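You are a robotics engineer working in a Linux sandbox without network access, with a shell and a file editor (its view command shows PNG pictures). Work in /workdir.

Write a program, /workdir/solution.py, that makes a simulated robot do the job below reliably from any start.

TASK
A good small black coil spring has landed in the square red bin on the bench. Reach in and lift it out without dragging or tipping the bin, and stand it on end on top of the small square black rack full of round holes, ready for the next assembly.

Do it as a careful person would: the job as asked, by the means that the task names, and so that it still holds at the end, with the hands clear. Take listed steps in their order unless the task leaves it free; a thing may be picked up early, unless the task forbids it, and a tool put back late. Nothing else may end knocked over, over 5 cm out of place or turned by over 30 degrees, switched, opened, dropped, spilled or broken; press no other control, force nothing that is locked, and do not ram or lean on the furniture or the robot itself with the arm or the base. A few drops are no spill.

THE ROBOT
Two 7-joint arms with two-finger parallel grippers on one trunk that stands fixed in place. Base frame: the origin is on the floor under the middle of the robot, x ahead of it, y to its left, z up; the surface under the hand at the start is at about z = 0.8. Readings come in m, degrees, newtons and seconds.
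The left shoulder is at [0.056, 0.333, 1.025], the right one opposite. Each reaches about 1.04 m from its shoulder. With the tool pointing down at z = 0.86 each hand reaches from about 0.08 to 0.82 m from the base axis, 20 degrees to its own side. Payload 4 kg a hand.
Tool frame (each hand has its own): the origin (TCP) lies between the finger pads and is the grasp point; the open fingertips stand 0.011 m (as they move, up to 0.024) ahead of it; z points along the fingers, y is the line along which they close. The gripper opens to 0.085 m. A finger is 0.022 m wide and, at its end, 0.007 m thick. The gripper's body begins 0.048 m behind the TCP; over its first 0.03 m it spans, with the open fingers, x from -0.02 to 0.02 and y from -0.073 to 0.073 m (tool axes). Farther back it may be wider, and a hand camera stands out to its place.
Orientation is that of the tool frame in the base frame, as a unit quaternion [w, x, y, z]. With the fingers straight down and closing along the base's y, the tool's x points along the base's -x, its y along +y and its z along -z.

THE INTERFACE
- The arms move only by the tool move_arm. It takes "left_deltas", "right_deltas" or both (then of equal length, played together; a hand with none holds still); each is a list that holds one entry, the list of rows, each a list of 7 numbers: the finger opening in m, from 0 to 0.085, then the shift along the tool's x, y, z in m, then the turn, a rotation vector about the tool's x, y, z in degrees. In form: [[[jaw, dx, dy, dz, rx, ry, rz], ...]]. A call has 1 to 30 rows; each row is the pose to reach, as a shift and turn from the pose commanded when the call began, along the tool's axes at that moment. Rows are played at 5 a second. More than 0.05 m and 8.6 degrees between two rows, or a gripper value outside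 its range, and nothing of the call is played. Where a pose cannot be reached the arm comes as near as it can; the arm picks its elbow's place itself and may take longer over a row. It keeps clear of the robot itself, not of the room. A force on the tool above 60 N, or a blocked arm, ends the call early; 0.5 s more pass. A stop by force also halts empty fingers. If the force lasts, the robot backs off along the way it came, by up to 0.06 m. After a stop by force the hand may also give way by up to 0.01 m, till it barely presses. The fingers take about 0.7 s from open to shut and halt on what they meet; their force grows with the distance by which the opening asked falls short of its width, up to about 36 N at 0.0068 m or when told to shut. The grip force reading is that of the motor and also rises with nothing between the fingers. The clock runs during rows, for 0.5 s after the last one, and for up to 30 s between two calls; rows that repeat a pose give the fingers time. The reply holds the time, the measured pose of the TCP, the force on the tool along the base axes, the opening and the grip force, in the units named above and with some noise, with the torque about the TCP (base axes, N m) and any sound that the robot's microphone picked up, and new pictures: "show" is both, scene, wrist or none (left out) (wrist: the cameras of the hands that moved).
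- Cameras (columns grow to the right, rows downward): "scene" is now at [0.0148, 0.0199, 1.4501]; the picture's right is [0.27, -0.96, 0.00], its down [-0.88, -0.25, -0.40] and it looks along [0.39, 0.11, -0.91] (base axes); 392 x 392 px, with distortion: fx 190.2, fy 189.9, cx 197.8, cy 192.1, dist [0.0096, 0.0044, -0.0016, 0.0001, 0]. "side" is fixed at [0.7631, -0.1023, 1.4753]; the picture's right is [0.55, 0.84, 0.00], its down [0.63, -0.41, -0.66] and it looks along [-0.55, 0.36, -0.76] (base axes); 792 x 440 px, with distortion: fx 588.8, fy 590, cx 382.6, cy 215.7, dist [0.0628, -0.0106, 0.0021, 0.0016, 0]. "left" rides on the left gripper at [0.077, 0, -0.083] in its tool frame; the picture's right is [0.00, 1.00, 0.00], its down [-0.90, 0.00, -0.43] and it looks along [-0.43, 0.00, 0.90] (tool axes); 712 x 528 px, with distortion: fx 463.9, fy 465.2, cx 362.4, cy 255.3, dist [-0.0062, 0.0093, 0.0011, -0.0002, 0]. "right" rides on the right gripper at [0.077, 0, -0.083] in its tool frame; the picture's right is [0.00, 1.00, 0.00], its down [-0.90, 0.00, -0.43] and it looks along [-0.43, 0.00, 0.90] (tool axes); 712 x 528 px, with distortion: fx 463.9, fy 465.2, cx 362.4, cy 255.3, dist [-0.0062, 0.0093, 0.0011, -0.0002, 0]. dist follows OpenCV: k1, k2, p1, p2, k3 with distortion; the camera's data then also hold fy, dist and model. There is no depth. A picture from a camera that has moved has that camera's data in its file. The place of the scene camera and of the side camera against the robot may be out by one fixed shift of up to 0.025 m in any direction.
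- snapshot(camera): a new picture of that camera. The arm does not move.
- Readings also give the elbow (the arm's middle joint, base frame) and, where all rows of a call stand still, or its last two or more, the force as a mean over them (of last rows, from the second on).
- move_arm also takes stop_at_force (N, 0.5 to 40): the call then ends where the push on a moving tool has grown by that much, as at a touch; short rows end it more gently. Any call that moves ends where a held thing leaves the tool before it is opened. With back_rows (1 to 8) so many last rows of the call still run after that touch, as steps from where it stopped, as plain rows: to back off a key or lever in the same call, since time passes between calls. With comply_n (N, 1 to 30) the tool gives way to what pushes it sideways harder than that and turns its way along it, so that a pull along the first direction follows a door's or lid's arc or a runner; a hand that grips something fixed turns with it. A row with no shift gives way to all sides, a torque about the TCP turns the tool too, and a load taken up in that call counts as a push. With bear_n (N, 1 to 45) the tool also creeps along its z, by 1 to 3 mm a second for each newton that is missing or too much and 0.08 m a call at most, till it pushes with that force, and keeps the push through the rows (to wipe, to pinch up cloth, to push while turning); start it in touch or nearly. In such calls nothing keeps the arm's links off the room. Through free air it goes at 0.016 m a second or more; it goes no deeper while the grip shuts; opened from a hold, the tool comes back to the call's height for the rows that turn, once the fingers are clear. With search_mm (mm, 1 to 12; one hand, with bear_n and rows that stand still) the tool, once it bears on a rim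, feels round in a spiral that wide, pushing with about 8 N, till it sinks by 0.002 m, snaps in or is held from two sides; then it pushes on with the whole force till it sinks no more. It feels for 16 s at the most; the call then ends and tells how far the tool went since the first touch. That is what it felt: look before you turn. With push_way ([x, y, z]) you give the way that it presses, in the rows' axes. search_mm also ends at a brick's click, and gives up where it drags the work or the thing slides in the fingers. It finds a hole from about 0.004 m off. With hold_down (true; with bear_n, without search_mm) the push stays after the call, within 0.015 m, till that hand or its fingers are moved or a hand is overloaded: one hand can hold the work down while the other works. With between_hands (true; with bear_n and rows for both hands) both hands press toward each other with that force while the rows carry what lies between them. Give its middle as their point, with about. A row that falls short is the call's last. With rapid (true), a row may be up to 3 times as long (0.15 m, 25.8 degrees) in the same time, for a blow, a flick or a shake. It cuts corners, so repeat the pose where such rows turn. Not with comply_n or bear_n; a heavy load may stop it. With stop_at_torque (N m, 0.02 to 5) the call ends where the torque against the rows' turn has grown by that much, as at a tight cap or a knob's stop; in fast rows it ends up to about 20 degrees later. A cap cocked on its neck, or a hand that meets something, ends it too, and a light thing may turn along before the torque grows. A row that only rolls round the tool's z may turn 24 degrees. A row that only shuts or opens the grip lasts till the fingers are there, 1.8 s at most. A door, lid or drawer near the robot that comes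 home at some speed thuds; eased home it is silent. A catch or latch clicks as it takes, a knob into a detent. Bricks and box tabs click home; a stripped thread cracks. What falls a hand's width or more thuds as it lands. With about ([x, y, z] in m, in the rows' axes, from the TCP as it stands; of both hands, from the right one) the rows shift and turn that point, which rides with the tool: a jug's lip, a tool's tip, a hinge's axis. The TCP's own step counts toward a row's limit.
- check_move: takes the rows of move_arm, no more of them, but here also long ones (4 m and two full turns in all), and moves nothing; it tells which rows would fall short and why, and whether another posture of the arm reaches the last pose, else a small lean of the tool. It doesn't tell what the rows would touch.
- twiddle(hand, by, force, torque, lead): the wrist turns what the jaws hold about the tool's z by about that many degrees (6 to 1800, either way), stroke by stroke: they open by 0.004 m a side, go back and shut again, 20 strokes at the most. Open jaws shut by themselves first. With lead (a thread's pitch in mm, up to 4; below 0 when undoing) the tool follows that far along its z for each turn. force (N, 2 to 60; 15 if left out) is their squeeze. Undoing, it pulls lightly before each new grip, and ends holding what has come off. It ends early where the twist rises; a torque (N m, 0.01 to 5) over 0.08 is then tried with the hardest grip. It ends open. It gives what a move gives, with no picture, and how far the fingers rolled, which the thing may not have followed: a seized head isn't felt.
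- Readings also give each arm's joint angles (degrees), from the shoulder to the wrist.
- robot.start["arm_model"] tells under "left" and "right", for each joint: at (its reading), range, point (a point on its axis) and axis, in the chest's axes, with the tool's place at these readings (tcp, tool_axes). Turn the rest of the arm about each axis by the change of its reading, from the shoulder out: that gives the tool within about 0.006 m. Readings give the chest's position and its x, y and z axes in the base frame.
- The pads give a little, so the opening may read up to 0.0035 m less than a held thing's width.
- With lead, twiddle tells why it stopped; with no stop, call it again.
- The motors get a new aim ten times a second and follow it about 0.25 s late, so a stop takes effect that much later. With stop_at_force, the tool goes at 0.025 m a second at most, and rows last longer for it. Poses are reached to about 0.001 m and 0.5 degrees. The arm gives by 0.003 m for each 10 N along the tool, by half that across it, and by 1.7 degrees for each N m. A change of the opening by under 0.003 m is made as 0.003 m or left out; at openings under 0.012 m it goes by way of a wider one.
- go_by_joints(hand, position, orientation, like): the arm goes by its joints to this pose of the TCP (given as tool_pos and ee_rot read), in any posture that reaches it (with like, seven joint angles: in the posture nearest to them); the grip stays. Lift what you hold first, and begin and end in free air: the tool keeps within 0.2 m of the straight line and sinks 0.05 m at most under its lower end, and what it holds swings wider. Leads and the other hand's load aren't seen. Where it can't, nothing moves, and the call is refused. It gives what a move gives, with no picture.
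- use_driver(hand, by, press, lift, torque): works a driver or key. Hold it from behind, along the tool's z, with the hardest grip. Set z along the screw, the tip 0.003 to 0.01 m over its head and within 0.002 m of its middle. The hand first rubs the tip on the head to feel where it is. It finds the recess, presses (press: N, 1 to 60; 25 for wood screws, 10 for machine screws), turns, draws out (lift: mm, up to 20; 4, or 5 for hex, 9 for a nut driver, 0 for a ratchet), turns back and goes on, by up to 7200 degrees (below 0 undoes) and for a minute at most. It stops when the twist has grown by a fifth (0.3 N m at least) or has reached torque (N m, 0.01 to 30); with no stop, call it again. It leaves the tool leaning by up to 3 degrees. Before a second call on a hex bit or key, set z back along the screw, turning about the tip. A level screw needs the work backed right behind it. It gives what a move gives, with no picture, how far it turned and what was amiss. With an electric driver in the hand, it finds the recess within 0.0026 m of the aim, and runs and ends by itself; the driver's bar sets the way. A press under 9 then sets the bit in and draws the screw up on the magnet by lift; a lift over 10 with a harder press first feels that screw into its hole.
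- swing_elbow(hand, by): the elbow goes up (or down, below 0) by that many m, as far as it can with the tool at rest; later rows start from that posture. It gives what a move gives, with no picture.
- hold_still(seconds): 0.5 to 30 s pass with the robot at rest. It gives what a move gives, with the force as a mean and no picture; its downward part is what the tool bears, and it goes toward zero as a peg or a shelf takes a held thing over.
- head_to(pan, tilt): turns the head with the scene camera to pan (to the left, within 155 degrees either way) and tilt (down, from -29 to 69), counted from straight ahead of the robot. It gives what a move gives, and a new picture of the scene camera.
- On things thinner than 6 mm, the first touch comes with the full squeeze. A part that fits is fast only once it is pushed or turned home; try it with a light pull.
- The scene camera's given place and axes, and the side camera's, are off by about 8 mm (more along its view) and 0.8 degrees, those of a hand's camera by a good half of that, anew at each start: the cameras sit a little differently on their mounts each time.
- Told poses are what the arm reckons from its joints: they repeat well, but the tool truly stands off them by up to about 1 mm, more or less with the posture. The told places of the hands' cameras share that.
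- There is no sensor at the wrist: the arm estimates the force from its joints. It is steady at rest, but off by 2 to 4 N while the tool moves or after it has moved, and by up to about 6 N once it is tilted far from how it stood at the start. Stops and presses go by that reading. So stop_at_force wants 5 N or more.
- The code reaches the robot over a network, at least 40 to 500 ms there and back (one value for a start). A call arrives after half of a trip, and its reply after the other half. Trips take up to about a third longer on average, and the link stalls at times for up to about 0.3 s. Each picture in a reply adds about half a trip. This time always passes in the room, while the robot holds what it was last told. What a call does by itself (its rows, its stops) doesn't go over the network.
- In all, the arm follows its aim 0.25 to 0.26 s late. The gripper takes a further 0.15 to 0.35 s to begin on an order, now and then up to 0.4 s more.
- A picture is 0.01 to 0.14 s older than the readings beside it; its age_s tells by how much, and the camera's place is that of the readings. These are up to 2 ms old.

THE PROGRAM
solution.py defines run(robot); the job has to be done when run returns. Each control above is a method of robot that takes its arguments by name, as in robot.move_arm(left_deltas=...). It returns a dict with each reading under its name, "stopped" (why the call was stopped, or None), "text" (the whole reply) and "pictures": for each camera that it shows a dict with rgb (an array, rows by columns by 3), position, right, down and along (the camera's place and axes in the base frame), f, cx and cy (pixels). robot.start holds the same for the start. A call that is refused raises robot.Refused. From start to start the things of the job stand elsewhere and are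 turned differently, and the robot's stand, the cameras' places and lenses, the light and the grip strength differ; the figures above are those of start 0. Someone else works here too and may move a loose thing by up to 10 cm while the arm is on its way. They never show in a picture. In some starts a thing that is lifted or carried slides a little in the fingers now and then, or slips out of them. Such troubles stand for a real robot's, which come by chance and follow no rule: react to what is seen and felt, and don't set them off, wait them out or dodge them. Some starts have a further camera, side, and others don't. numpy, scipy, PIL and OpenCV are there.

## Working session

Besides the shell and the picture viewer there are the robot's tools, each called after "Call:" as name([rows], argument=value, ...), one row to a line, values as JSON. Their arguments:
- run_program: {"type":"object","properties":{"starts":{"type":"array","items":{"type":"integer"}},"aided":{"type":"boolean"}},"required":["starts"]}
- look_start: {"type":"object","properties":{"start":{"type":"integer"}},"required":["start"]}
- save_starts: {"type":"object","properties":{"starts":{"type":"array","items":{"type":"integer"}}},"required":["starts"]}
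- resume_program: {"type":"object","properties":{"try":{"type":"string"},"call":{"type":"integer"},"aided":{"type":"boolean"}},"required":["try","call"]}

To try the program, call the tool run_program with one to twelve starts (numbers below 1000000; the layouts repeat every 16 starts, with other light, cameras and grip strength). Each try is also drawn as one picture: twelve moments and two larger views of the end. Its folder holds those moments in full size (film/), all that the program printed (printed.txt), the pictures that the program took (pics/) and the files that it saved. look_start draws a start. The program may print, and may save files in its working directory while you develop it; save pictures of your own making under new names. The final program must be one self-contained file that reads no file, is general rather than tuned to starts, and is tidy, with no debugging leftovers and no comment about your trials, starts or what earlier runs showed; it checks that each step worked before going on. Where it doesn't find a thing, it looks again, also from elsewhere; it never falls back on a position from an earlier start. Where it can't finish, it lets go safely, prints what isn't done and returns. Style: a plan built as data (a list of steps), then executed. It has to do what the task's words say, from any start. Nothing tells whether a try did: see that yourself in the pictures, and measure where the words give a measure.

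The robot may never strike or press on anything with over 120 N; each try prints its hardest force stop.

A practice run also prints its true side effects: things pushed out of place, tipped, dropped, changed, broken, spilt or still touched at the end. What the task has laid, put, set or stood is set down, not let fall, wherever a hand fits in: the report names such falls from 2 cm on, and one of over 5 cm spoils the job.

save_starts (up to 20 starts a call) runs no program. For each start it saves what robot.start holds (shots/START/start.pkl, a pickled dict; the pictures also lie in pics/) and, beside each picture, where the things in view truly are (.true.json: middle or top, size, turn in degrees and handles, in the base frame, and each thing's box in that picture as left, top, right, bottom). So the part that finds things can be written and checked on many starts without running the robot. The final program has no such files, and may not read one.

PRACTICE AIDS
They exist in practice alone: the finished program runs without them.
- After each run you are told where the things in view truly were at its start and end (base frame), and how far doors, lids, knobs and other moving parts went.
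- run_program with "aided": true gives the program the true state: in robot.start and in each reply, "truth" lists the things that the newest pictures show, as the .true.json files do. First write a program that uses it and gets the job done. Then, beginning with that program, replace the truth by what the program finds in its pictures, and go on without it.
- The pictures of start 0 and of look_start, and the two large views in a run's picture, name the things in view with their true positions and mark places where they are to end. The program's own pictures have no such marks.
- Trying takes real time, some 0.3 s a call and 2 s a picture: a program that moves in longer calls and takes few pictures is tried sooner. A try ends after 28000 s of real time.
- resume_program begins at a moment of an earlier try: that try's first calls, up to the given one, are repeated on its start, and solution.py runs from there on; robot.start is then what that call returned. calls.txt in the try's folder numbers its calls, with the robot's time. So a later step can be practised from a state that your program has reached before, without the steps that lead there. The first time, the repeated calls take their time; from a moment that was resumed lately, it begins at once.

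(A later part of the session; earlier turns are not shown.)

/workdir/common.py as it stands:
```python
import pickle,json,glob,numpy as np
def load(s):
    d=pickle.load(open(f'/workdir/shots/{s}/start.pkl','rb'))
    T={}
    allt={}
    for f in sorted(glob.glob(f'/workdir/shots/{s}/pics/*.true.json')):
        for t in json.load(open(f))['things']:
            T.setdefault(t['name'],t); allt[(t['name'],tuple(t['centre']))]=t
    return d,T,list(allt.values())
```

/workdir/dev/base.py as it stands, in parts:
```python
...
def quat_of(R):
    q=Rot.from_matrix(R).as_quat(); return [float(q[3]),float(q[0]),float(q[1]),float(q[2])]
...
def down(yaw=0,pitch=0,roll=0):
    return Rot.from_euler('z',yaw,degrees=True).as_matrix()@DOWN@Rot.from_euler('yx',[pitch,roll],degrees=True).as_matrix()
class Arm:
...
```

View /workdir/v.png

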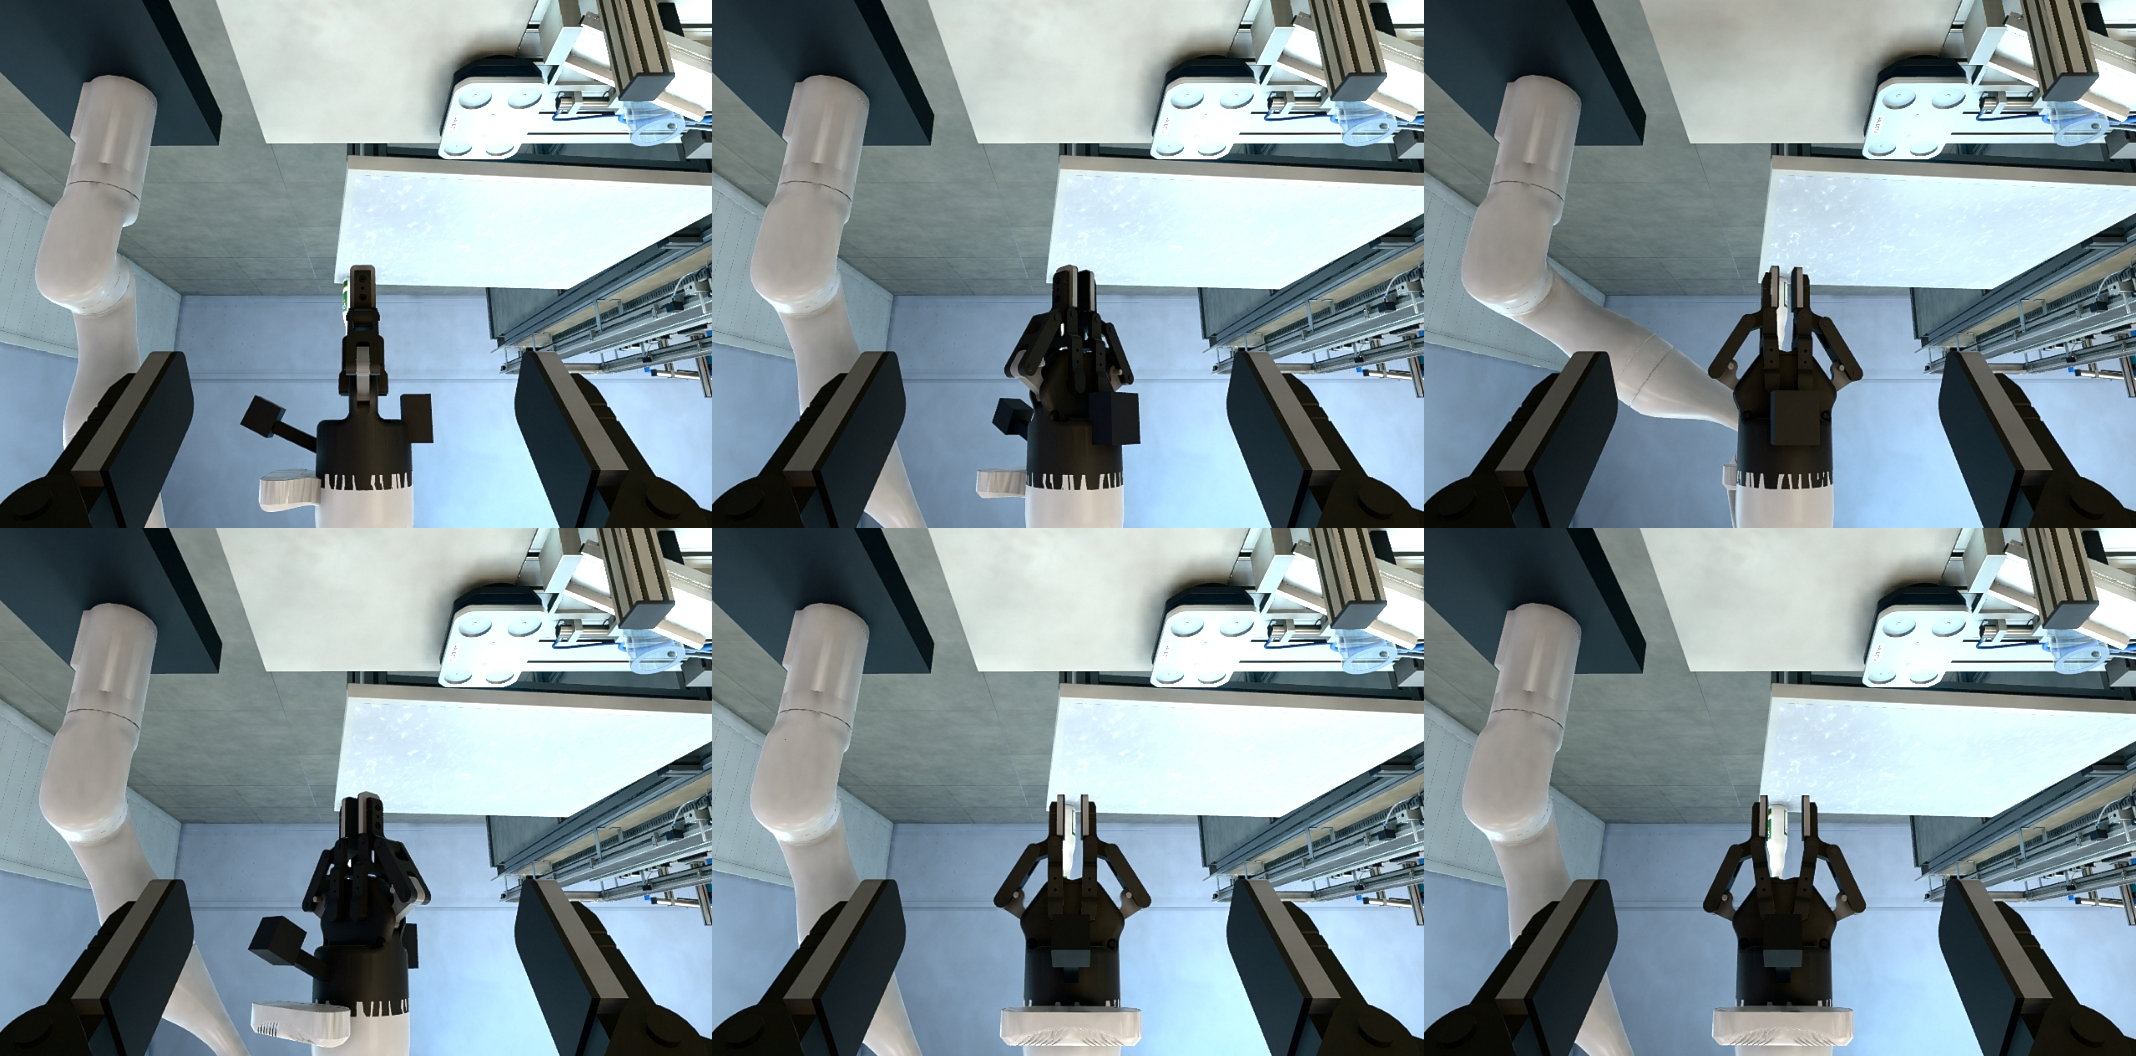

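View /workdir/v2.png

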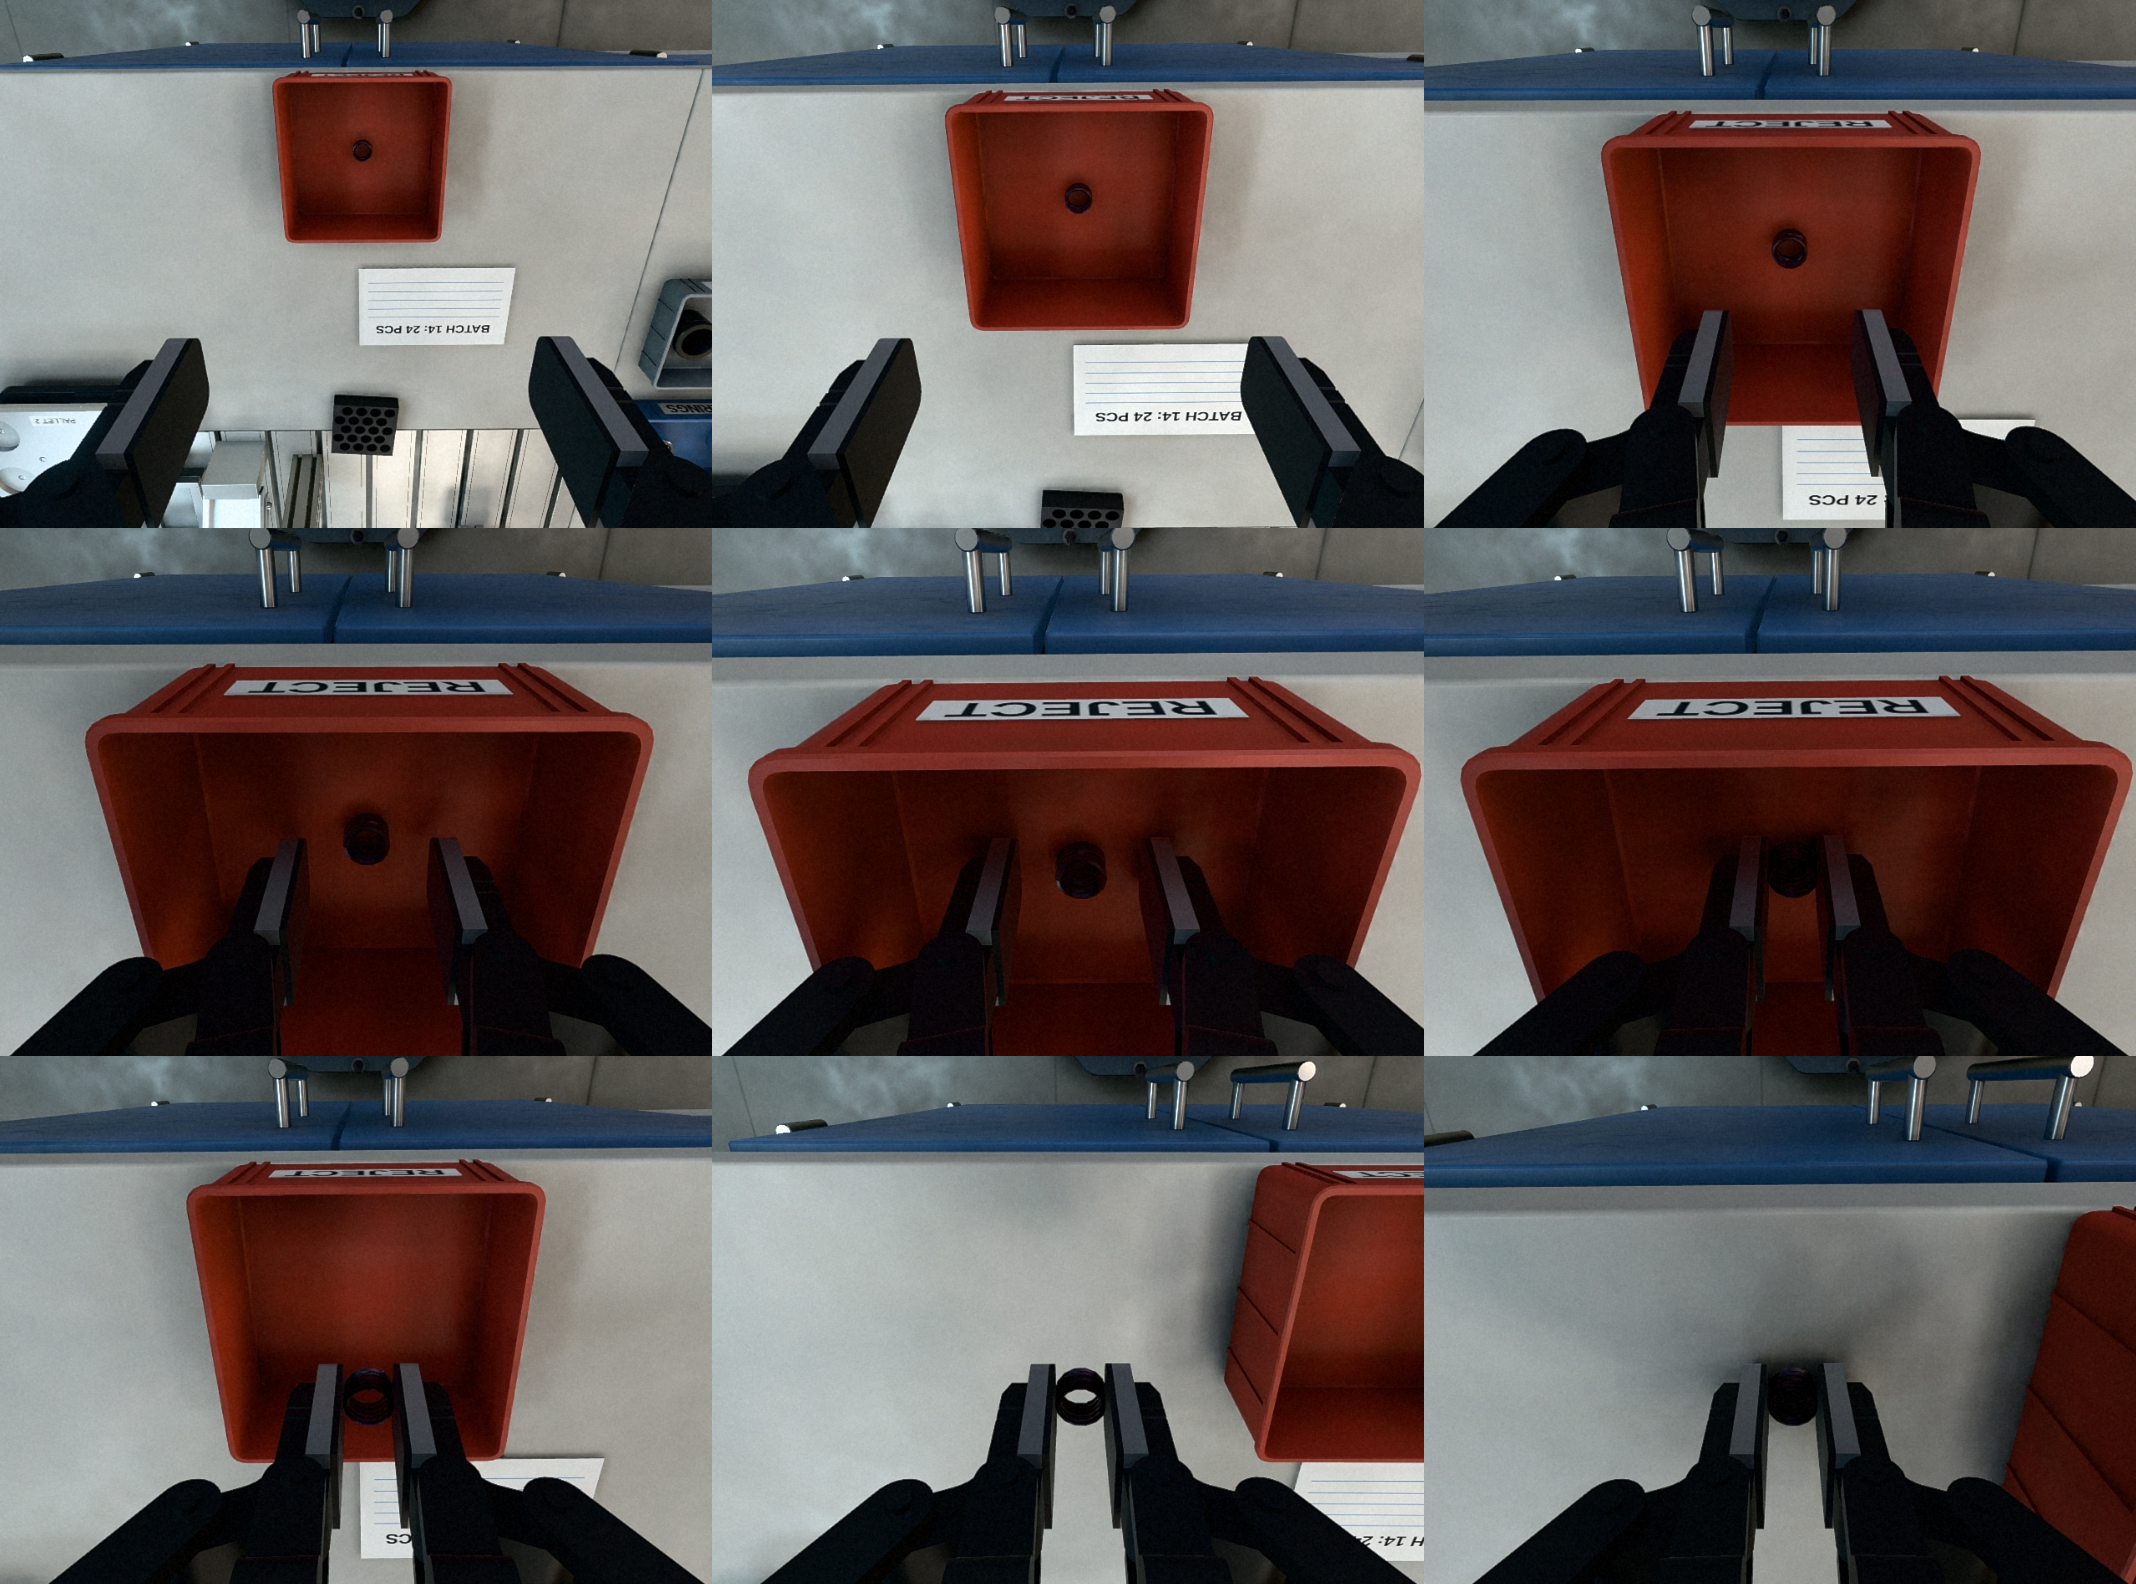

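View /workdir/v3.png

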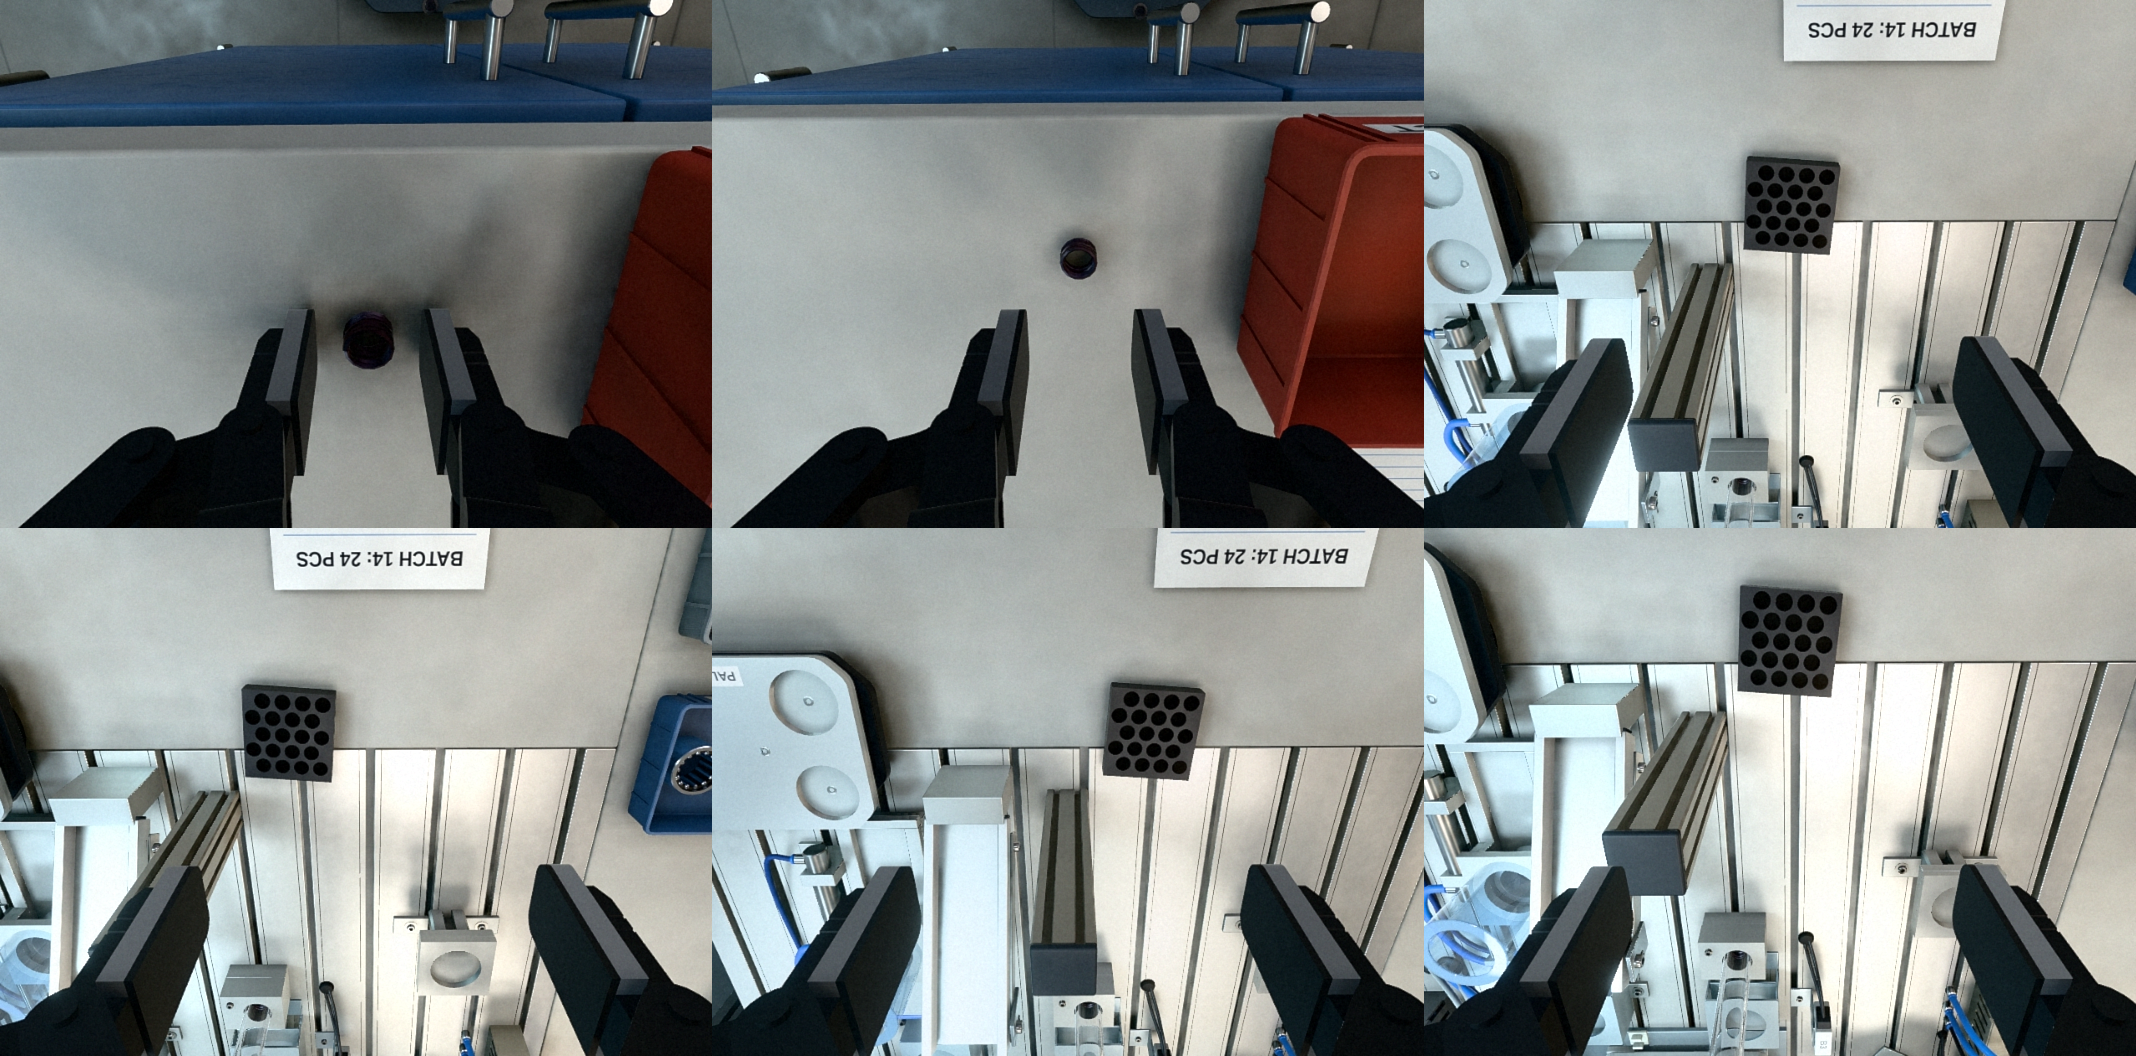

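```bash
cd /workdir; cat > dev/geo.py <<'E'
import numpy as np,cv2
def K(p): return np.array([[p['f'],0,p['cx']],[0,p.get('fy',p['f']),p['cy']],[0,0,1]])
def Rc(p): return np.stack([p['right'],p['down'],p['along']],1)
def rays(p,uv):
    n=cv2.undistortPoints(np.array(uv,float).reshape(-1,1,2),K(p),np.array(p['dist'],float)).reshape(-1,2)
    d=np.c_[n,np.ones(len(n))]@Rc(p).T
    return d/np.linalg.norm(d,axis=1,keepdims=True)
def plane(p,uv,v,ax=2):
    d=rays(p,uv); return p['position']+d*((v-p['position'][ax])/d[:,ax])[:,None]
def tri(obs):
    A=np.zeros((3,3));b=np.zeros(3)
    for p,uv in obs:
        d=rays(p,uv)[0];M=np.eye(3)-np.outer(d,d);A+=M;b+=M@p['position']
    return np.linalg.solve(A,b)
def proj(p,X):
    c=(np.array(X,float).reshape(-1,3)-p['position'])@Rc(p)
    return cv2.projectPoints(c,np.zeros(3),np.zeros(3),K(p),np.array(p['dist'],float))[0].reshape(-1,2)
E
python3 - <<'E'
import pickle,sys
sys.path.insert(0,'dev')
from geo import *
from common import *
np.set_printoptions(precision=4,suppress=True)
log=dict(pickle.load(open('runs/002_start15/log.pkl','rb')))
p=log['hand0']['pictures']['left']
tcp=np.array([0.4204,-0.1498,1.0995])
print('x-profile'); 
for n,uv in dict(tip=(362,266),link1=(381,312),link2=(387,380),box1=(431,394),box2=(433,442),body1=(318,422),body2=(411,470),wrist=(413,520),cam1=(254,395),cam2=(240,424),cam3=(285,408),vis=(259,480),vis2=(259,510)).items(): print(n,plane(p,uv,tcp[1]+(0.018 if n[:3] in('box','cam') else 0.04 if n[:3]=='vis' else 0),1)[0]-tcp)
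for tag,off,pts in [('hand-90',712,dict(tip=(1062,795),f1=(1097,812),f2=(1098,838),k1=(1117,843),k2=(1151,900),k3=(1125,920),b=(1120,970),cam=(1090,915),vis=(1142,1012))),('hand_open',1424,dict(tip=(1810,796),f1=(1817,812),f2=(1818,838),k1=(1836,843),k2=(1866,903),k3=(1838,922)))]:
    p=log[tag]['pictures']['left'];print(tag)
    for n,(u,v) in pts.items(): print(n,plane(p,(u-off,v-528),tcp[1]+(0.08 if n in('cam','vis') else 0.008),1)[0]-tcp)
P=[log[t]['pictures']['right'] for t in ('rack','rack2','rack3','rack4')]
print('post top')
print(tri([(P[0],(1629-1424,419)),(P[2],(1031-712,944-528)),(P[3],(1603-1424,832-528))]))
print(tri([(P[0],(1699-1424,471)),(P[2],(1096-712,995-528)),(P[3],(1686-1424,895-528))]))
print('block',tri([(P[0],(1706-1424,471)),(P[1],(221,996-528)),(P[3],(1698-1424,943-528))]),tri([(P[0],(1771-1424,470)),(P[1],(284,996-528)),(P[3],(1769-1424,941-528))]))
print('fixture',tri([(P[0],(1910-1424,415)),(P[1],(419,940-528)),(P[3],(1918-1424,880-528))]))
print('chute',tri([(P[0],(1554-1424,272)),(P[1],(49,799-528)),(P[2],(923-712,797-528))]),tri([(P[0],(1636-1424,270)),(P[1],(130,797-528)),(P[2],(1004-712,796-528))]))
for s in range(16):
    d,T,A=load(s); pal=np.array(T['workpiece pallet']['centre']) if 'workpiece pallet' in T else None
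    if pal is not None: print(s,'rack in layout-15 frame',(np.array(T['black pin rack']['centre'])-pal+[0.582,-0.26,0])[:2],'bin',(np.array(T['reject bin']['centre'])-pal+[0.582,-0.26,0])[:2])
# ortho of rack
ims=[]
a=np.radians(-94);g=(np.arange(400)-199.5)*0.0002
U,V=np.meshgrid(g,g)
X=np.stack([0.586+U*np.cos(a)-V*np.sin(a),U*np.sin(a)+V*np.cos(a),0.814+0*U],-1)
for p in P:
    uv=proj(p,X).reshape(400,400,2).astype(np.float32)
    ims.append((255*(cv2.remap(p['rgb'],uv[...,0],uv[...,1],cv2.INTER_CUBIC)/255.)**0.6).astype(np.uint8))
cv2.imwrite('v.png',np.hstack(ims)[...,::-1])
from scipy import ndimage as ni
for im in ims[::3]:
    g_=cv2.GaussianBlur(im.mean(2),(0,0),2); m=g_<75; m=ni.binary_opening(m,iterations=8); l,n=ni.label(m)
    print([(round((c[1]-199.5)*.2,1),round((c[0]-199.5)*.2,1),round(float(np.sqrt((l==i+1).sum()/np.pi)*.4),1)) for i,c in enumerate(map(lambda c:tuple(map(float,c)),ni.center_of_mass(m,l,range(1,n+1))))])
E
```

```text
x-profile
tip [-0.0022  0.     -0.0227]
link1 [0.0142 0.     0.0187]
link2 [0.0185 0.     0.0751]
box1 [0.0515 0.018  0.0869]
box2 [0.0514 0.018  0.1213]
body1 [-0.037   0.      0.1075]
body2 [0.0359 0.     0.142 ]
wrist [0.0363 0.     0.1759]
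cam1 [-0.0855  0.018   0.0878]
cam2 [-0.0945  0.018   0.1089]
cam3 [-0.0609  0.018   0.0973]
vis [-0.0725  0.04    0.1448]
vis2 [-0.0711  0.04    0.163 ]
hand-90
tip [-0.0126  0.008  -0.0192]
f1 [ 0.0176  0.008  -0.0039]
f2 [0.0182 0.008  0.0188]
k1 [0.034 0.008 0.023]
k2 [0.0601 0.008  0.0695]
k3 [0.0386 0.008  0.0849]
b [0.0335 0.008  0.1217]
cam [0.0089 0.08   0.0857]
vis [0.04   0.08   0.1423]
hand_open
tip [ 0.0187  0.008  -0.0183]
f1 [ 0.0245  0.008  -0.0039]
f2 [0.0249 0.008  0.0188]
k1 [0.0399 0.008  0.023 ]
k2 [0.0624 0.008  0.0718]
k3 [0.0394 0.008  0.0864]
post top
[ 0.6331 -0.0706  0.948 ]
[ 0.6614 -0.0411  0.951 ]
block [ 0.8111 -0.0697  0.8256] [ 0.8005 -0.0139  0.834 ]
fixture [0.7489 0.0956 0.8258]
chute [ 0.6115 -0.1445  0.8477] [ 0.6108 -0.0943  0.8469]
0 rack in layout-15 frame [0.539 0.144] bin [ 0.43  -0.037]
1 rack in layout-15 frame [0.579 0.046] bin [0.357 0.   ]
2 rack in layout-15 frame [ 0.525 -0.06 ] bin [0.358 0.   ]
3 rack in layout-15 frame [0.692 0.066] bin [0.365 0.   ]
4 rack in layout-15 frame [0.606 0.116] bin [0.363 0.   ]
5 rack in layout-15 frame [ 0.449 -0.079] bin [0.321 0.   ]
6 rack in layout-15 frame [ 0.508 -0.106] bin [0.39 0.  ]
8 rack in layout-15 frame [0.669 0.016] bin [0.397 0.   ]
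10 rack in layout-15 frame [0.536 0.118] bin [0.314 0.   ]
11 rack in layout-15 frame [ 0.552 -0.101] bin [0.386 0.   ]
12 rack in layout-15 frame [ 0.752 -0.001] bin [0.369 0.   ]
13 rack in layout-15 frame [0.695 0.099] bin [0.402 0.   ]
15 rack in layout-15 frame [0.586 0.   ] bin [0.322 0.   ]
[(-22.4, -26.2, 10.0), (16.3, -26.2, 10.2), (-9.5, -26.2, 10.1), (3.4, -26.1, 10.2), (-3.0, -15.1, 10.1), (22.7, -15.0, 10.4), (-15.9, -15.1, 9.9), (9.9, -15.0, 10.2), (3.5, -4.0, 10.0), (16.4, -4.0, 10.3), (-22.3, -3.9, 9.9), (-9.4, -3.9, 9.8), (22.8, 7.1, 10.2), (-15.8, 7.3, 9.9), (-3.0, 7.2, 10.0), (9.9, 7.2, 10.1), (3.4, 18.3, 10.1), (16.3, 18.4, 10.2), (-22.1, 18.4, 9.8), (-9.3, 18.3, 10.0)]
[(-22.1, -25.5, 10.3), (-9.1, -25.5, 10.3), (3.7, -25.5, 10.2), (16.6, -25.5, 10.2), (-2.6, -14.3, 10.1), (23.1, -14.3, 10.2), (-15.6, -14.3, 10.0), (10.2, -14.3, 10.1), (-22.0, -3.1, 9.8), (-9.0, -3.1, 9.9), (16.7, -3.1, 10.0), (3.8, -3.1, 10.0), (23.2, 8.0, 9.9), (-15.5, 8.0, 9.8), (-2.6, 8.1, 9.9), (10.3, 8.1, 9.9), (-21.8, 19.2, 9.5), (-9.0, 19.2, 9.8), (3.8, 19.2, 9.8), (16.7, 19.3, 9.9)]
```

View /workdir/v.png

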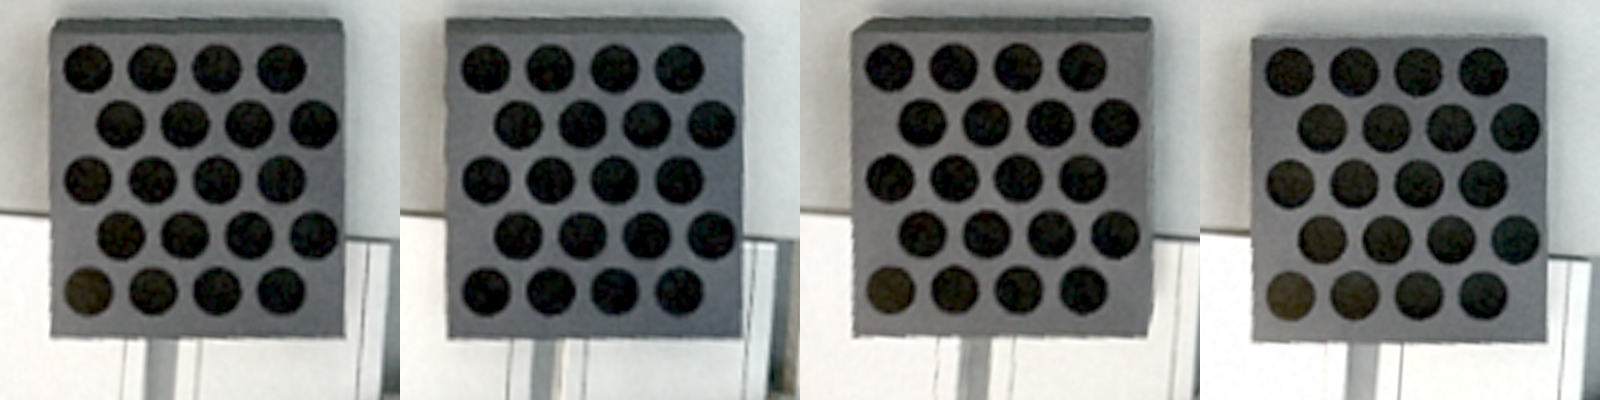

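Call:
save_starts(starts=[16,17,18,19,20,21,22,23,24,25,26,27,28,29,30,31,32,33,34,35])

```text
shots/16: start.pkl, pics/000_scene.true.json, pics/000_right.true.json, pics/000_left.true.json, pics/000_side.true.json
shots/17: start.pkl, pics/000_scene.true.json, pics/000_right.true.json, pics/000_left.true.json, pics/000_side.true.json
shots/18: start.pkl, pics/000_scene.true.json, pics/000_right.true.json, pics/000_left.true.json, pics/000_side.true.json
shots/19: start.pkl, pics/000_scene.true.json, pics/000_right.true.json, pics/000_left.true.json, pics/000_side.true.json
shots/20: start.pkl, pics/000_scene.true.json, pics/000_right.true.json, pics/000_left.true.json, pics/000_side.true.json
shots/21: start.pkl, pics/000_scene.true.json, pics/000_right.true.json, pics/000_left.true.json, pics/000_side.true.json
shots/22: start.pkl, pics/000_scene.true.json, pics/000_right.true.json, pics/000_left.true.json, pics/000_side.true.json
shots/23: start.pkl, pics/000_scene.true.json, pics/000_right.true.json, pics/000_left.true.json, pics/000_side.true.json
shots/24: start.pkl, pics/000_scene.true.json, pics/000_right.true.json, pics/000_left.true.json, pics/000_side.true.json
shots/25: start.pkl, pics/000_scene.true.json, pics/000_right.true.json, pics/000_left.true.json, pics/000_side.true.json
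shots/26: start.pkl, pics/000_scene.true.json, pics/000_right.true.json, pics/000_left.true.json, pics/000_side.true.json
shots/27: start.pkl, pics/000_scene.true.json, pics/000_right.true.json, pics/000_left.true.json, pics/000_side.true.json
shots/28: start.pkl, pics/000_scene.true.json, pics/000_right.true.json, pics/000_left.true.json, pics/000_side.true.json
shots/29: start.pkl, pics/000_scene.true.json, pics/000_right.true.json, pics/000_left.true.json, pics/000_side.true.json
shots/30: start.pkl, pics/000_scene.true.json, pics/000_right.true.json, pics/000_left.true.json, pics/000_side.true.json
shots/31: start.pkl, pics/000_scene.true.json, pics/000_right.true.json, pics/000_left.true.json, pics/000_side.true.json
shots/32: start.pkl, pics/000_scene.true.json, pics/000_right.true.json, pics/000_left.true.json, pics/000_side.true.json
shots/33: start.pkl, pics/000_scene.true.json, pics/000_right.true.json, pics/000_left.true.json, pics/000_side.true.json
shots/34: start.pkl, pics/000_scene.true.json, pics/000_right.true.json, pics/000_left.true.json, pics/000_side.true.json
shots/35: start.pkl, pics/000_scene.true.json, pics/000_right.true.json, pics/000_left.true.json, pics/000_side.true.json
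```

```bash
cd /workdir; python3 - <<'E'
from common import *
import cv2
for s in range(16,36):
    d,T,A=load(s); d0,T0,_=load(s%16)
    print(s,[(c,p['rgb'].shape[:2],p['f'],p['model']) for c,p in d['pictures'].items() if c!='left'],d['left_tool_pos'],d['right_tool_pos'],[np.round(np.array(T[n]['centre'])-T0[n]['centre'],3).tolist() if n in T else None for n in ['coil spring','black pin rack']], d['right_joint angles'][-1], d['left_joint angles'][-1])
E
```

```text
16 [('scene', (392, 392), 187.8, 'radial'), ('right', (528, 712), 463.9, 'radial'), ('side', (440, 792), 588.8, 'radial')] [0.4449, 0.3131, 1.0832] [0.4522, -0.0873, 1.034] [[0.0, 0.0, 0.0], [0.0, 0.0, 0.0]] 138.0 143.7
17 [('scene', (392, 392), 166.0, 'radial'), ('right', (528, 712), 463.9, 'radial'), ('side', (440, 792), 588.8, 'radial')] [0.3924, 0.2386, 1.1305] [0.4342, -0.1521, 1.0767] [[0.0, 0.0, 0.0], [0.0, 0.0, 0.0]] 142.5 163.7
18 [('scene', (392, 392), 198.8, 'radial'), ('right', (528, 712), 463.9, 'radial'), ('side', (440, 792), 588.8, 'radial')] [0.4461, 0.1115, 1.0696] [0.4547, -0.3842, 1.077] [[0.0, 0.0, 0.0], [0.0, 0.0, 0.0]] -155.5 142.6
19 [('scene', (392, 392), 189.6, 'radial'), ('right', (528, 712), 463.9, 'radial'), ('side', (440, 792), 588.8, 'radial')] [0.4369, 0.1428, 1.1268] [0.4265, -0.1716, 1.1003] [[0.0, 0.0, 0.0], [0.0, 0.0, 0.0]] 142.2 144.4
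20 [('scene', (392, 392), 188.4, 'radial'), ('right', (528, 712), 463.9, 'radial'), ('side', (440, 792), 436.1, 'radial')] [0.4268, 0.1711, 1.1218] [0.5009, -0.2108, 1.045] [[0.0, 0.0, 0.0], [0.0, 0.0, 0.0]] 143.5 146.2
21 [('scene', (392, 392), 166.1, 'radial'), ('right', (528, 712), 463.9, 'radial'), ('side', (440, 792), 588.8, 'radial')] [0.3755, 0.0199, 1.0493] [0.4294, -0.4068, 1.1042] [[0.0, 0.0, 0.0], [0.0, 0.0, 0.0]] -142.4 134.0
22 [('scene', (392, 392), 172.8, 'radial'), ('right', (528, 712), 463.9, 'radial'), ('side', (440, 792), 588.8, 'radial')] [0.4123, 0.2034, 1.0971] [0.4294, -0.1648, 1.1232] [[0.0, 0.0, 0.0], [0.0, 0.0, 0.0]] 147.2 153.6
23 [('scene', (392, 392), 170.7, 'radial'), ('right', (528, 712), 463.9, 'radial'), ('side', (440, 792), 588.8, 'radial')] [0.4658, 0.4201, 1.0824] [0.3747, -0.0293, 1.075] [[0.0, 0.0, 0.0], [0.0, 0.0, 0.0]] 135.2 -160.9
24 [('scene', (392, 392), 182.9, 'radial'), ('right', (528, 712), 463.9, 'radial'), ('side', (440, 792), 588.8, 'radial')] [0.4339, 0.1516, 1.0584] [0.4884, -0.2382, 1.043] [[0.0, 0.0, 0.0], [0.0, 0.0, 0.0]] 142.1 142.3
25 [('scene', (392, 392), 200.7, 'radial'), ('right', (528, 712), 463.9, 'radial'), ('side', (440, 792), 588.8, 'radial')] [0.4879, 0.3942, 1.0596] [0.3674, -0.0788, 1.1354] [[0.0, 0.0, 0.0], [0.0, 0.0, 0.0]] 140.6 -156.1
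26 [('scene', (392, 392), 171.0, 'radial'), ('right', (528, 712), 463.9, 'radial'), ('side', (440, 792), 588.8, 'radial')] [0.4124, 0.2024, 1.0836] [0.505, -0.2002, 1.0519] [[0.0, 0.0, 0.0], [0.0, 0.0, 0.0]] 145.1 155.3
27 [('scene', (392, 392), 167.2, 'radial'), ('right', (528, 712), 463.9, 'radial'), ('side', (440, 792), 588.8, 'radial')] [0.4828, 0.2484, 1.0477] [0.5013, -0.2104, 1.0585] [[0.0, 0.0, 0.0], [0.0, 0.0, 0.0]] 143.4 161.8
28 [('scene', (392, 392), 176.5, 'radial'), ('right', (528, 712), 463.9, 'radial'), ('side', (440, 792), 410.9, 'radial')] [0.4421, 0.1254, 1.0567] [0.4785, -0.2571, 1.0257] [None, [0.0, 0.0, 0.0]] 146.0 141.1
29 [('scene', (392, 392), 186.7, 'radial'), ('right', (528, 712), 463.9, 'radial'), ('side', (440, 792), 588.8, 'radial')] [0.4197, 0.189, 1.0888] [0.4455, -0.1149, 1.1026] [[0.0, 0.0, 0.0], [0.0, 0.0, 0.0]] 143.7 153.5
30 [('scene', (392, 392), 170.0, 'radial'), ('right', (528, 712), 463.9, 'radial'), ('side', (440, 792), 588.8, 'radial')] [0.5316, 0.3865, 1.0285] [0.4482, -0.1024, 1.0982] [[0.0, 0.0, 0.0], [0.0, 0.0, 0.0]] 141.9 -154.0
31 [('scene', (392, 392), 168.7, 'radial'), ('right', (528, 712), 463.9, 'radial'), ('side', (440, 792), 588.8, 'radial')] [0.4344, 0.1508, 1.0491] [0.423, -0.179, 1.1278] [[0.0, 0.0, 0.0], [0.0, 0.0, 0.0]] 146.2 144.7
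32 [('scene', (392, 392), 203.7, 'radial'), ('right', (528, 712), 463.9, 'radial'), ('side', (440, 792), 585.8, 'radial')] [0.4413, 0.3181, 1.0487] [0.3665, -0.0858, 1.1359] [[0.0, 0.0, 0.0], [0.0, 0.0, 0.0]] 141.4 136.8
33 [('scene', (392, 392), 156.8, 'radial'), ('right', (528, 712), 463.9, 'radial'), ('side', (440, 792), 496.4, 'radial')] [0.4875, 0.2391, 1.0704] [0.421, -0.1842, 1.0947] [[0.0, 0.0, 0.0], [0.0, 0.0, 0.0]] 143.8 152.4
34 [('scene', (392, 392), 179.6, 'radial'), ('right', (528, 712), 463.9, 'radial'), ('side', (440, 792), 588.8, 'radial')] [0.4415, 0.1293, 1.0879] [0.4699, -0.338, 1.0978] [[0.0, 0.0, 0.0], [0.0, 0.0, 0.0]] -152.2 143.8
35 [('scene', (392, 392), 204.0, 'radial'), ('right', (528, 712), 463.9, 'radial'), ('side', (440, 792), 446.5, 'radial')] [0.4423, 0.1275, 1.0642] [0.4156, -0.1965, 1.1289] [[0.0, 0.0, 0.0], [0.0, 0.0, 0.0]] 147.7 142.5
```

```bash
cd /workdir; cat dev/base.py > solution.py; cat >> solution.py <<'E'
CAM=np.array([0.077,0,-0.083])
SHAPE=[((-.012,-.027,-.02),(.012,.027,.024),0),((-.016,-.044,-.035),(.016,.044,-.015),0),((-.02,-.054,-.055),(.02,.054,-.035),0),((-.02,-.065,-.09),(.02,.065,-.055),0),
((0,0,-.31),(0,0,-.115),.042),((-.053,-.02,-.122),(0,.02,-.086),0),((0,-.016,-.13),(.096,.016,-.084),0),((0,-.047,-.167),(.075,.047,-.14),0)]
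def clearance(P,p,R):
    q=(P-p)@R
    return min(np.linalg.norm(q-np.clip(q,lo,hi),axis=1).min()-r for lo,hi,r in SHAPE)
def station(pal):
    o=np.array(pal)[:2]-[0.582,-0.26]; P=[]
    for x0,x1,y0,y1,h in [(.637,.667,-.07,-.04,.951),(.612,.68,-.145,-.095,.86),(.68,.8,-.145,-.095,.92),(.816,.838,-.052,-.03,1.065),(.8,.86,-.07,-.014,.836),(.74,.79,.095,.145,.85),(.527,.637,-.34,-.179,.846)]:
        P.append(np.stack(np.meshgrid(np.linspace(x0,x1,int((x1-x0)/.01)+2)+o[0],np.linspace(y0,y1,int((y1-y0)/.01)+2)+o[1],np.arange(h,.82,-.01)),-1).reshape(-1,3))
    return np.vstack(P)
def reach(side,p,R):
    return np.linalg.norm(p-0.3095*R[:,2]-[0.06,0.333*(1 if side=='left' else -1),1.025])
def view(c,t):
    d=np.array(t)-c; R=down(np.degrees(np.arctan2(d[1],d[0])),-(np.degrees(np.arctan2(np.hypot(*d[:2]),-d[2]))-25.5))
    return c-R@CAM,R
def run(robot):
    log=[]; T={}
    def upd(o):
        for t in o.get('truth',[]):
            if t['name'] in ('coil spring','black pin rack','reject bin','index card','housing tray','workpiece pallet'):
                if t['name'] in T and np.abs(np.array(t['centre'])-T[t['name']]['centre']).max()>0.0015: print('   MOVED',t['name'],t['centre'],t['yaw'],t['tilt'],'in tool',np.round(A.R.T@(t['centre']-A.p)*1000,1))
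                T[t['name']]=t
        if o.get('stopped') or 'sound' in o['text']: print('   TEXT',[l for l in o['text'].split('\n') if not l.startswith(('left','right','chest','head'))])
    C=lambda n:np.array(T[n]['centre'])
    upd(robot.start)
    k=C('black pin rack'); side='left' if k[1]>0 else 'right'; sg=1 if side=='left' else -1
    A=Arm(robot,side,log); O=Arm(robot,'right' if side=='left' else 'left',log)
    def go(*a,**kw):
        o=A.go(*a,**kw); upd(o); return o
    try:
        log.append(('start',robot.start))
        O.go([0.36,-sg*0.36,1.13],step=0.03)
        go([A.p[0],A.p[1],1.13])
        def spot(lat,back,h):
            while True:
                p,R=view(np.array([k[0]-back,k[1]+lat,h]),[k[0],k[1],0.84])
                if reach(side,p,R)<0.715: return p,R
                back+=0.01
        p,R=spot(sg*0.1,0.2,1.15)
        if A.last[side+'_joint angles'][6]<0:
            A.last=robot.go_by_joints(hand=side,position=[0.38,sg*0.12,1.13],orientation=quat_of(down(0)),like=[-10,35,-85,85,35,90,100]); print('joints',A.p,A.last[side+'_joint angles'],A.last['time_s'])
        for i,(lat,back,h) in enumerate([(.1,.2,1.15),(.05,.2,1.15),(0,.2,1.15),(-.04,.2,1.15),(-.09,.2,1.15),(-.03,.14,1.17),(.02,.26,1.13)]):
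            p,R=spot(sg*lat,back,h)
            go(p,R,show='wrist',tag=f'survey{i}',hold=2,step=0.03)
        b=C('reject bin')
        go([b[0],b[1],1.0],down(0),jaw=0.034,show='wrist',tag='bin_hi',hold=2,step=0.03)
        s=C('coil spring')
        go([s[0],s[1],0.89],down(sg*60),show='wrist',tag='bin_turn',hold=2,step=0.02)
        s=C('coil spring')
        go([s[0],s[1],0.89],down(0),show='wrist',tag='bin_low',hold=2,step=0.02)
        print('CHECK',{k:v for k,v in robot.check_move(**{side+'_deltas':[[[0.03,0,0,-0.1,0,0,0],[0.03,-0.6,0,-0.1,0,0,0]]]}).items() if k!='truth'})
        s=C('coil spring')
        go([s[0],s[1],0.829],down(0),tag='pre',stop_at_force=8,step=0.005,show='wrist')
        if np.linalg.norm(C('coil spring')-s)>0.004: return
        go(None,None,jaw=0.0,tag='grip',hold=4)
        go([s[0],s[1],0.895],down(0),show='wrist',tag='lift',step=0.01,hold=2)
        if A.last[side+'_width']<0.008 or A.last['stopped']:
            go([s[0],s[1],0.93],down(0),show='wrist',tag='lost',step=0.01,hold=8,jaw=0.034); return
        P=station(C('workpiece pallet')) if 'workpiece pallet' in T else np.array([[3.,3,3]])
        held=np.array([0,0,0.026])
        k=C('black pin rack'); goal=np.array([k[0],k[1],0.814]); cands=[]
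        for yaw in sg*np.arange(-30,91,10):
            for lean,az in [(0,0)]+[(l,a) for l in (5,10) for a in range(0,360,30)]:
                R=Rot.from_rotvec(np.radians(lean)*np.array([-np.sin(np.radians(az)),np.cos(np.radians(az)),0])).as_matrix()@down(yaw)
                p=goal-R@held
                if max(reach(side,p,R),reach(side,p-0.055*R[:,2],R))>0.722: continue
                top=p-0.055*R[:,2]; c=min(clearance(P,p,R),clearance(P,top,R))
                cands.append((min(c,0.035)-lean*0.0008-abs(yaw)*0.00003,c,yaw,lean,az,p,R,top))
        cands.sort(key=lambda c:-c[0]); best=None
        for sc,c,yaw,lean,az,p,R,top in cands[:15]:
            for off in (0,0.05,-0.05,0.1,-0.1):
                via=top+0.35*(A.p-top)+[0,off,0]
                cp=min(clearance(P,a+(b_-a)*t,R) for a,b_ in((A.p,via),(via,top)) for t in np.linspace(0,1,15))
                s2=sc-max(0,min(c,0.035)-cp)-abs(off)*0.02
                if best is None or s2>best[0]: best=(s2,c,cp,yaw,lean,az,off,p,R,top,via)
        print('PLAN',np.round(best[:7],3)); p,R,top,via=best[7:]
        for tag,q,kw in [('via',via,dict(step=0.02)),('top',top,dict(step=0.01,stop_at_force=10))]:
            go(q,R,tag=tag,show='wrist',hold=2,**kw)
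            if A.last[side+'_width']<0.008 or A.last['stopped']:
                go(A.p+[0,0,0.03],show='wrist',tag='lost',step=0.01,hold=8); return
        if np.linalg.norm(C('black pin rack')-k)>0.004: return
        go(p-0.008*R[:,2],R,tag='near',show='wrist',step=0.005,stop_at_force=8,hold=2)
        go(p-[0,0,0.004],R,tag='touch',step=0.0007,stop_at_force=5)
        go(A.p+[0,0,0.001],R,tag='ease',hold=2)
        go(None,None,jaw=0.03,tag='open',hold=4)
        go(top,R,tag='up',show='wrist',step=0.01,hold=2)
    finally:
        pickle.dump(log,open('log.pkl','wb'))
E
cp solution.py dev/proto.py
```

```text
(no output)
```

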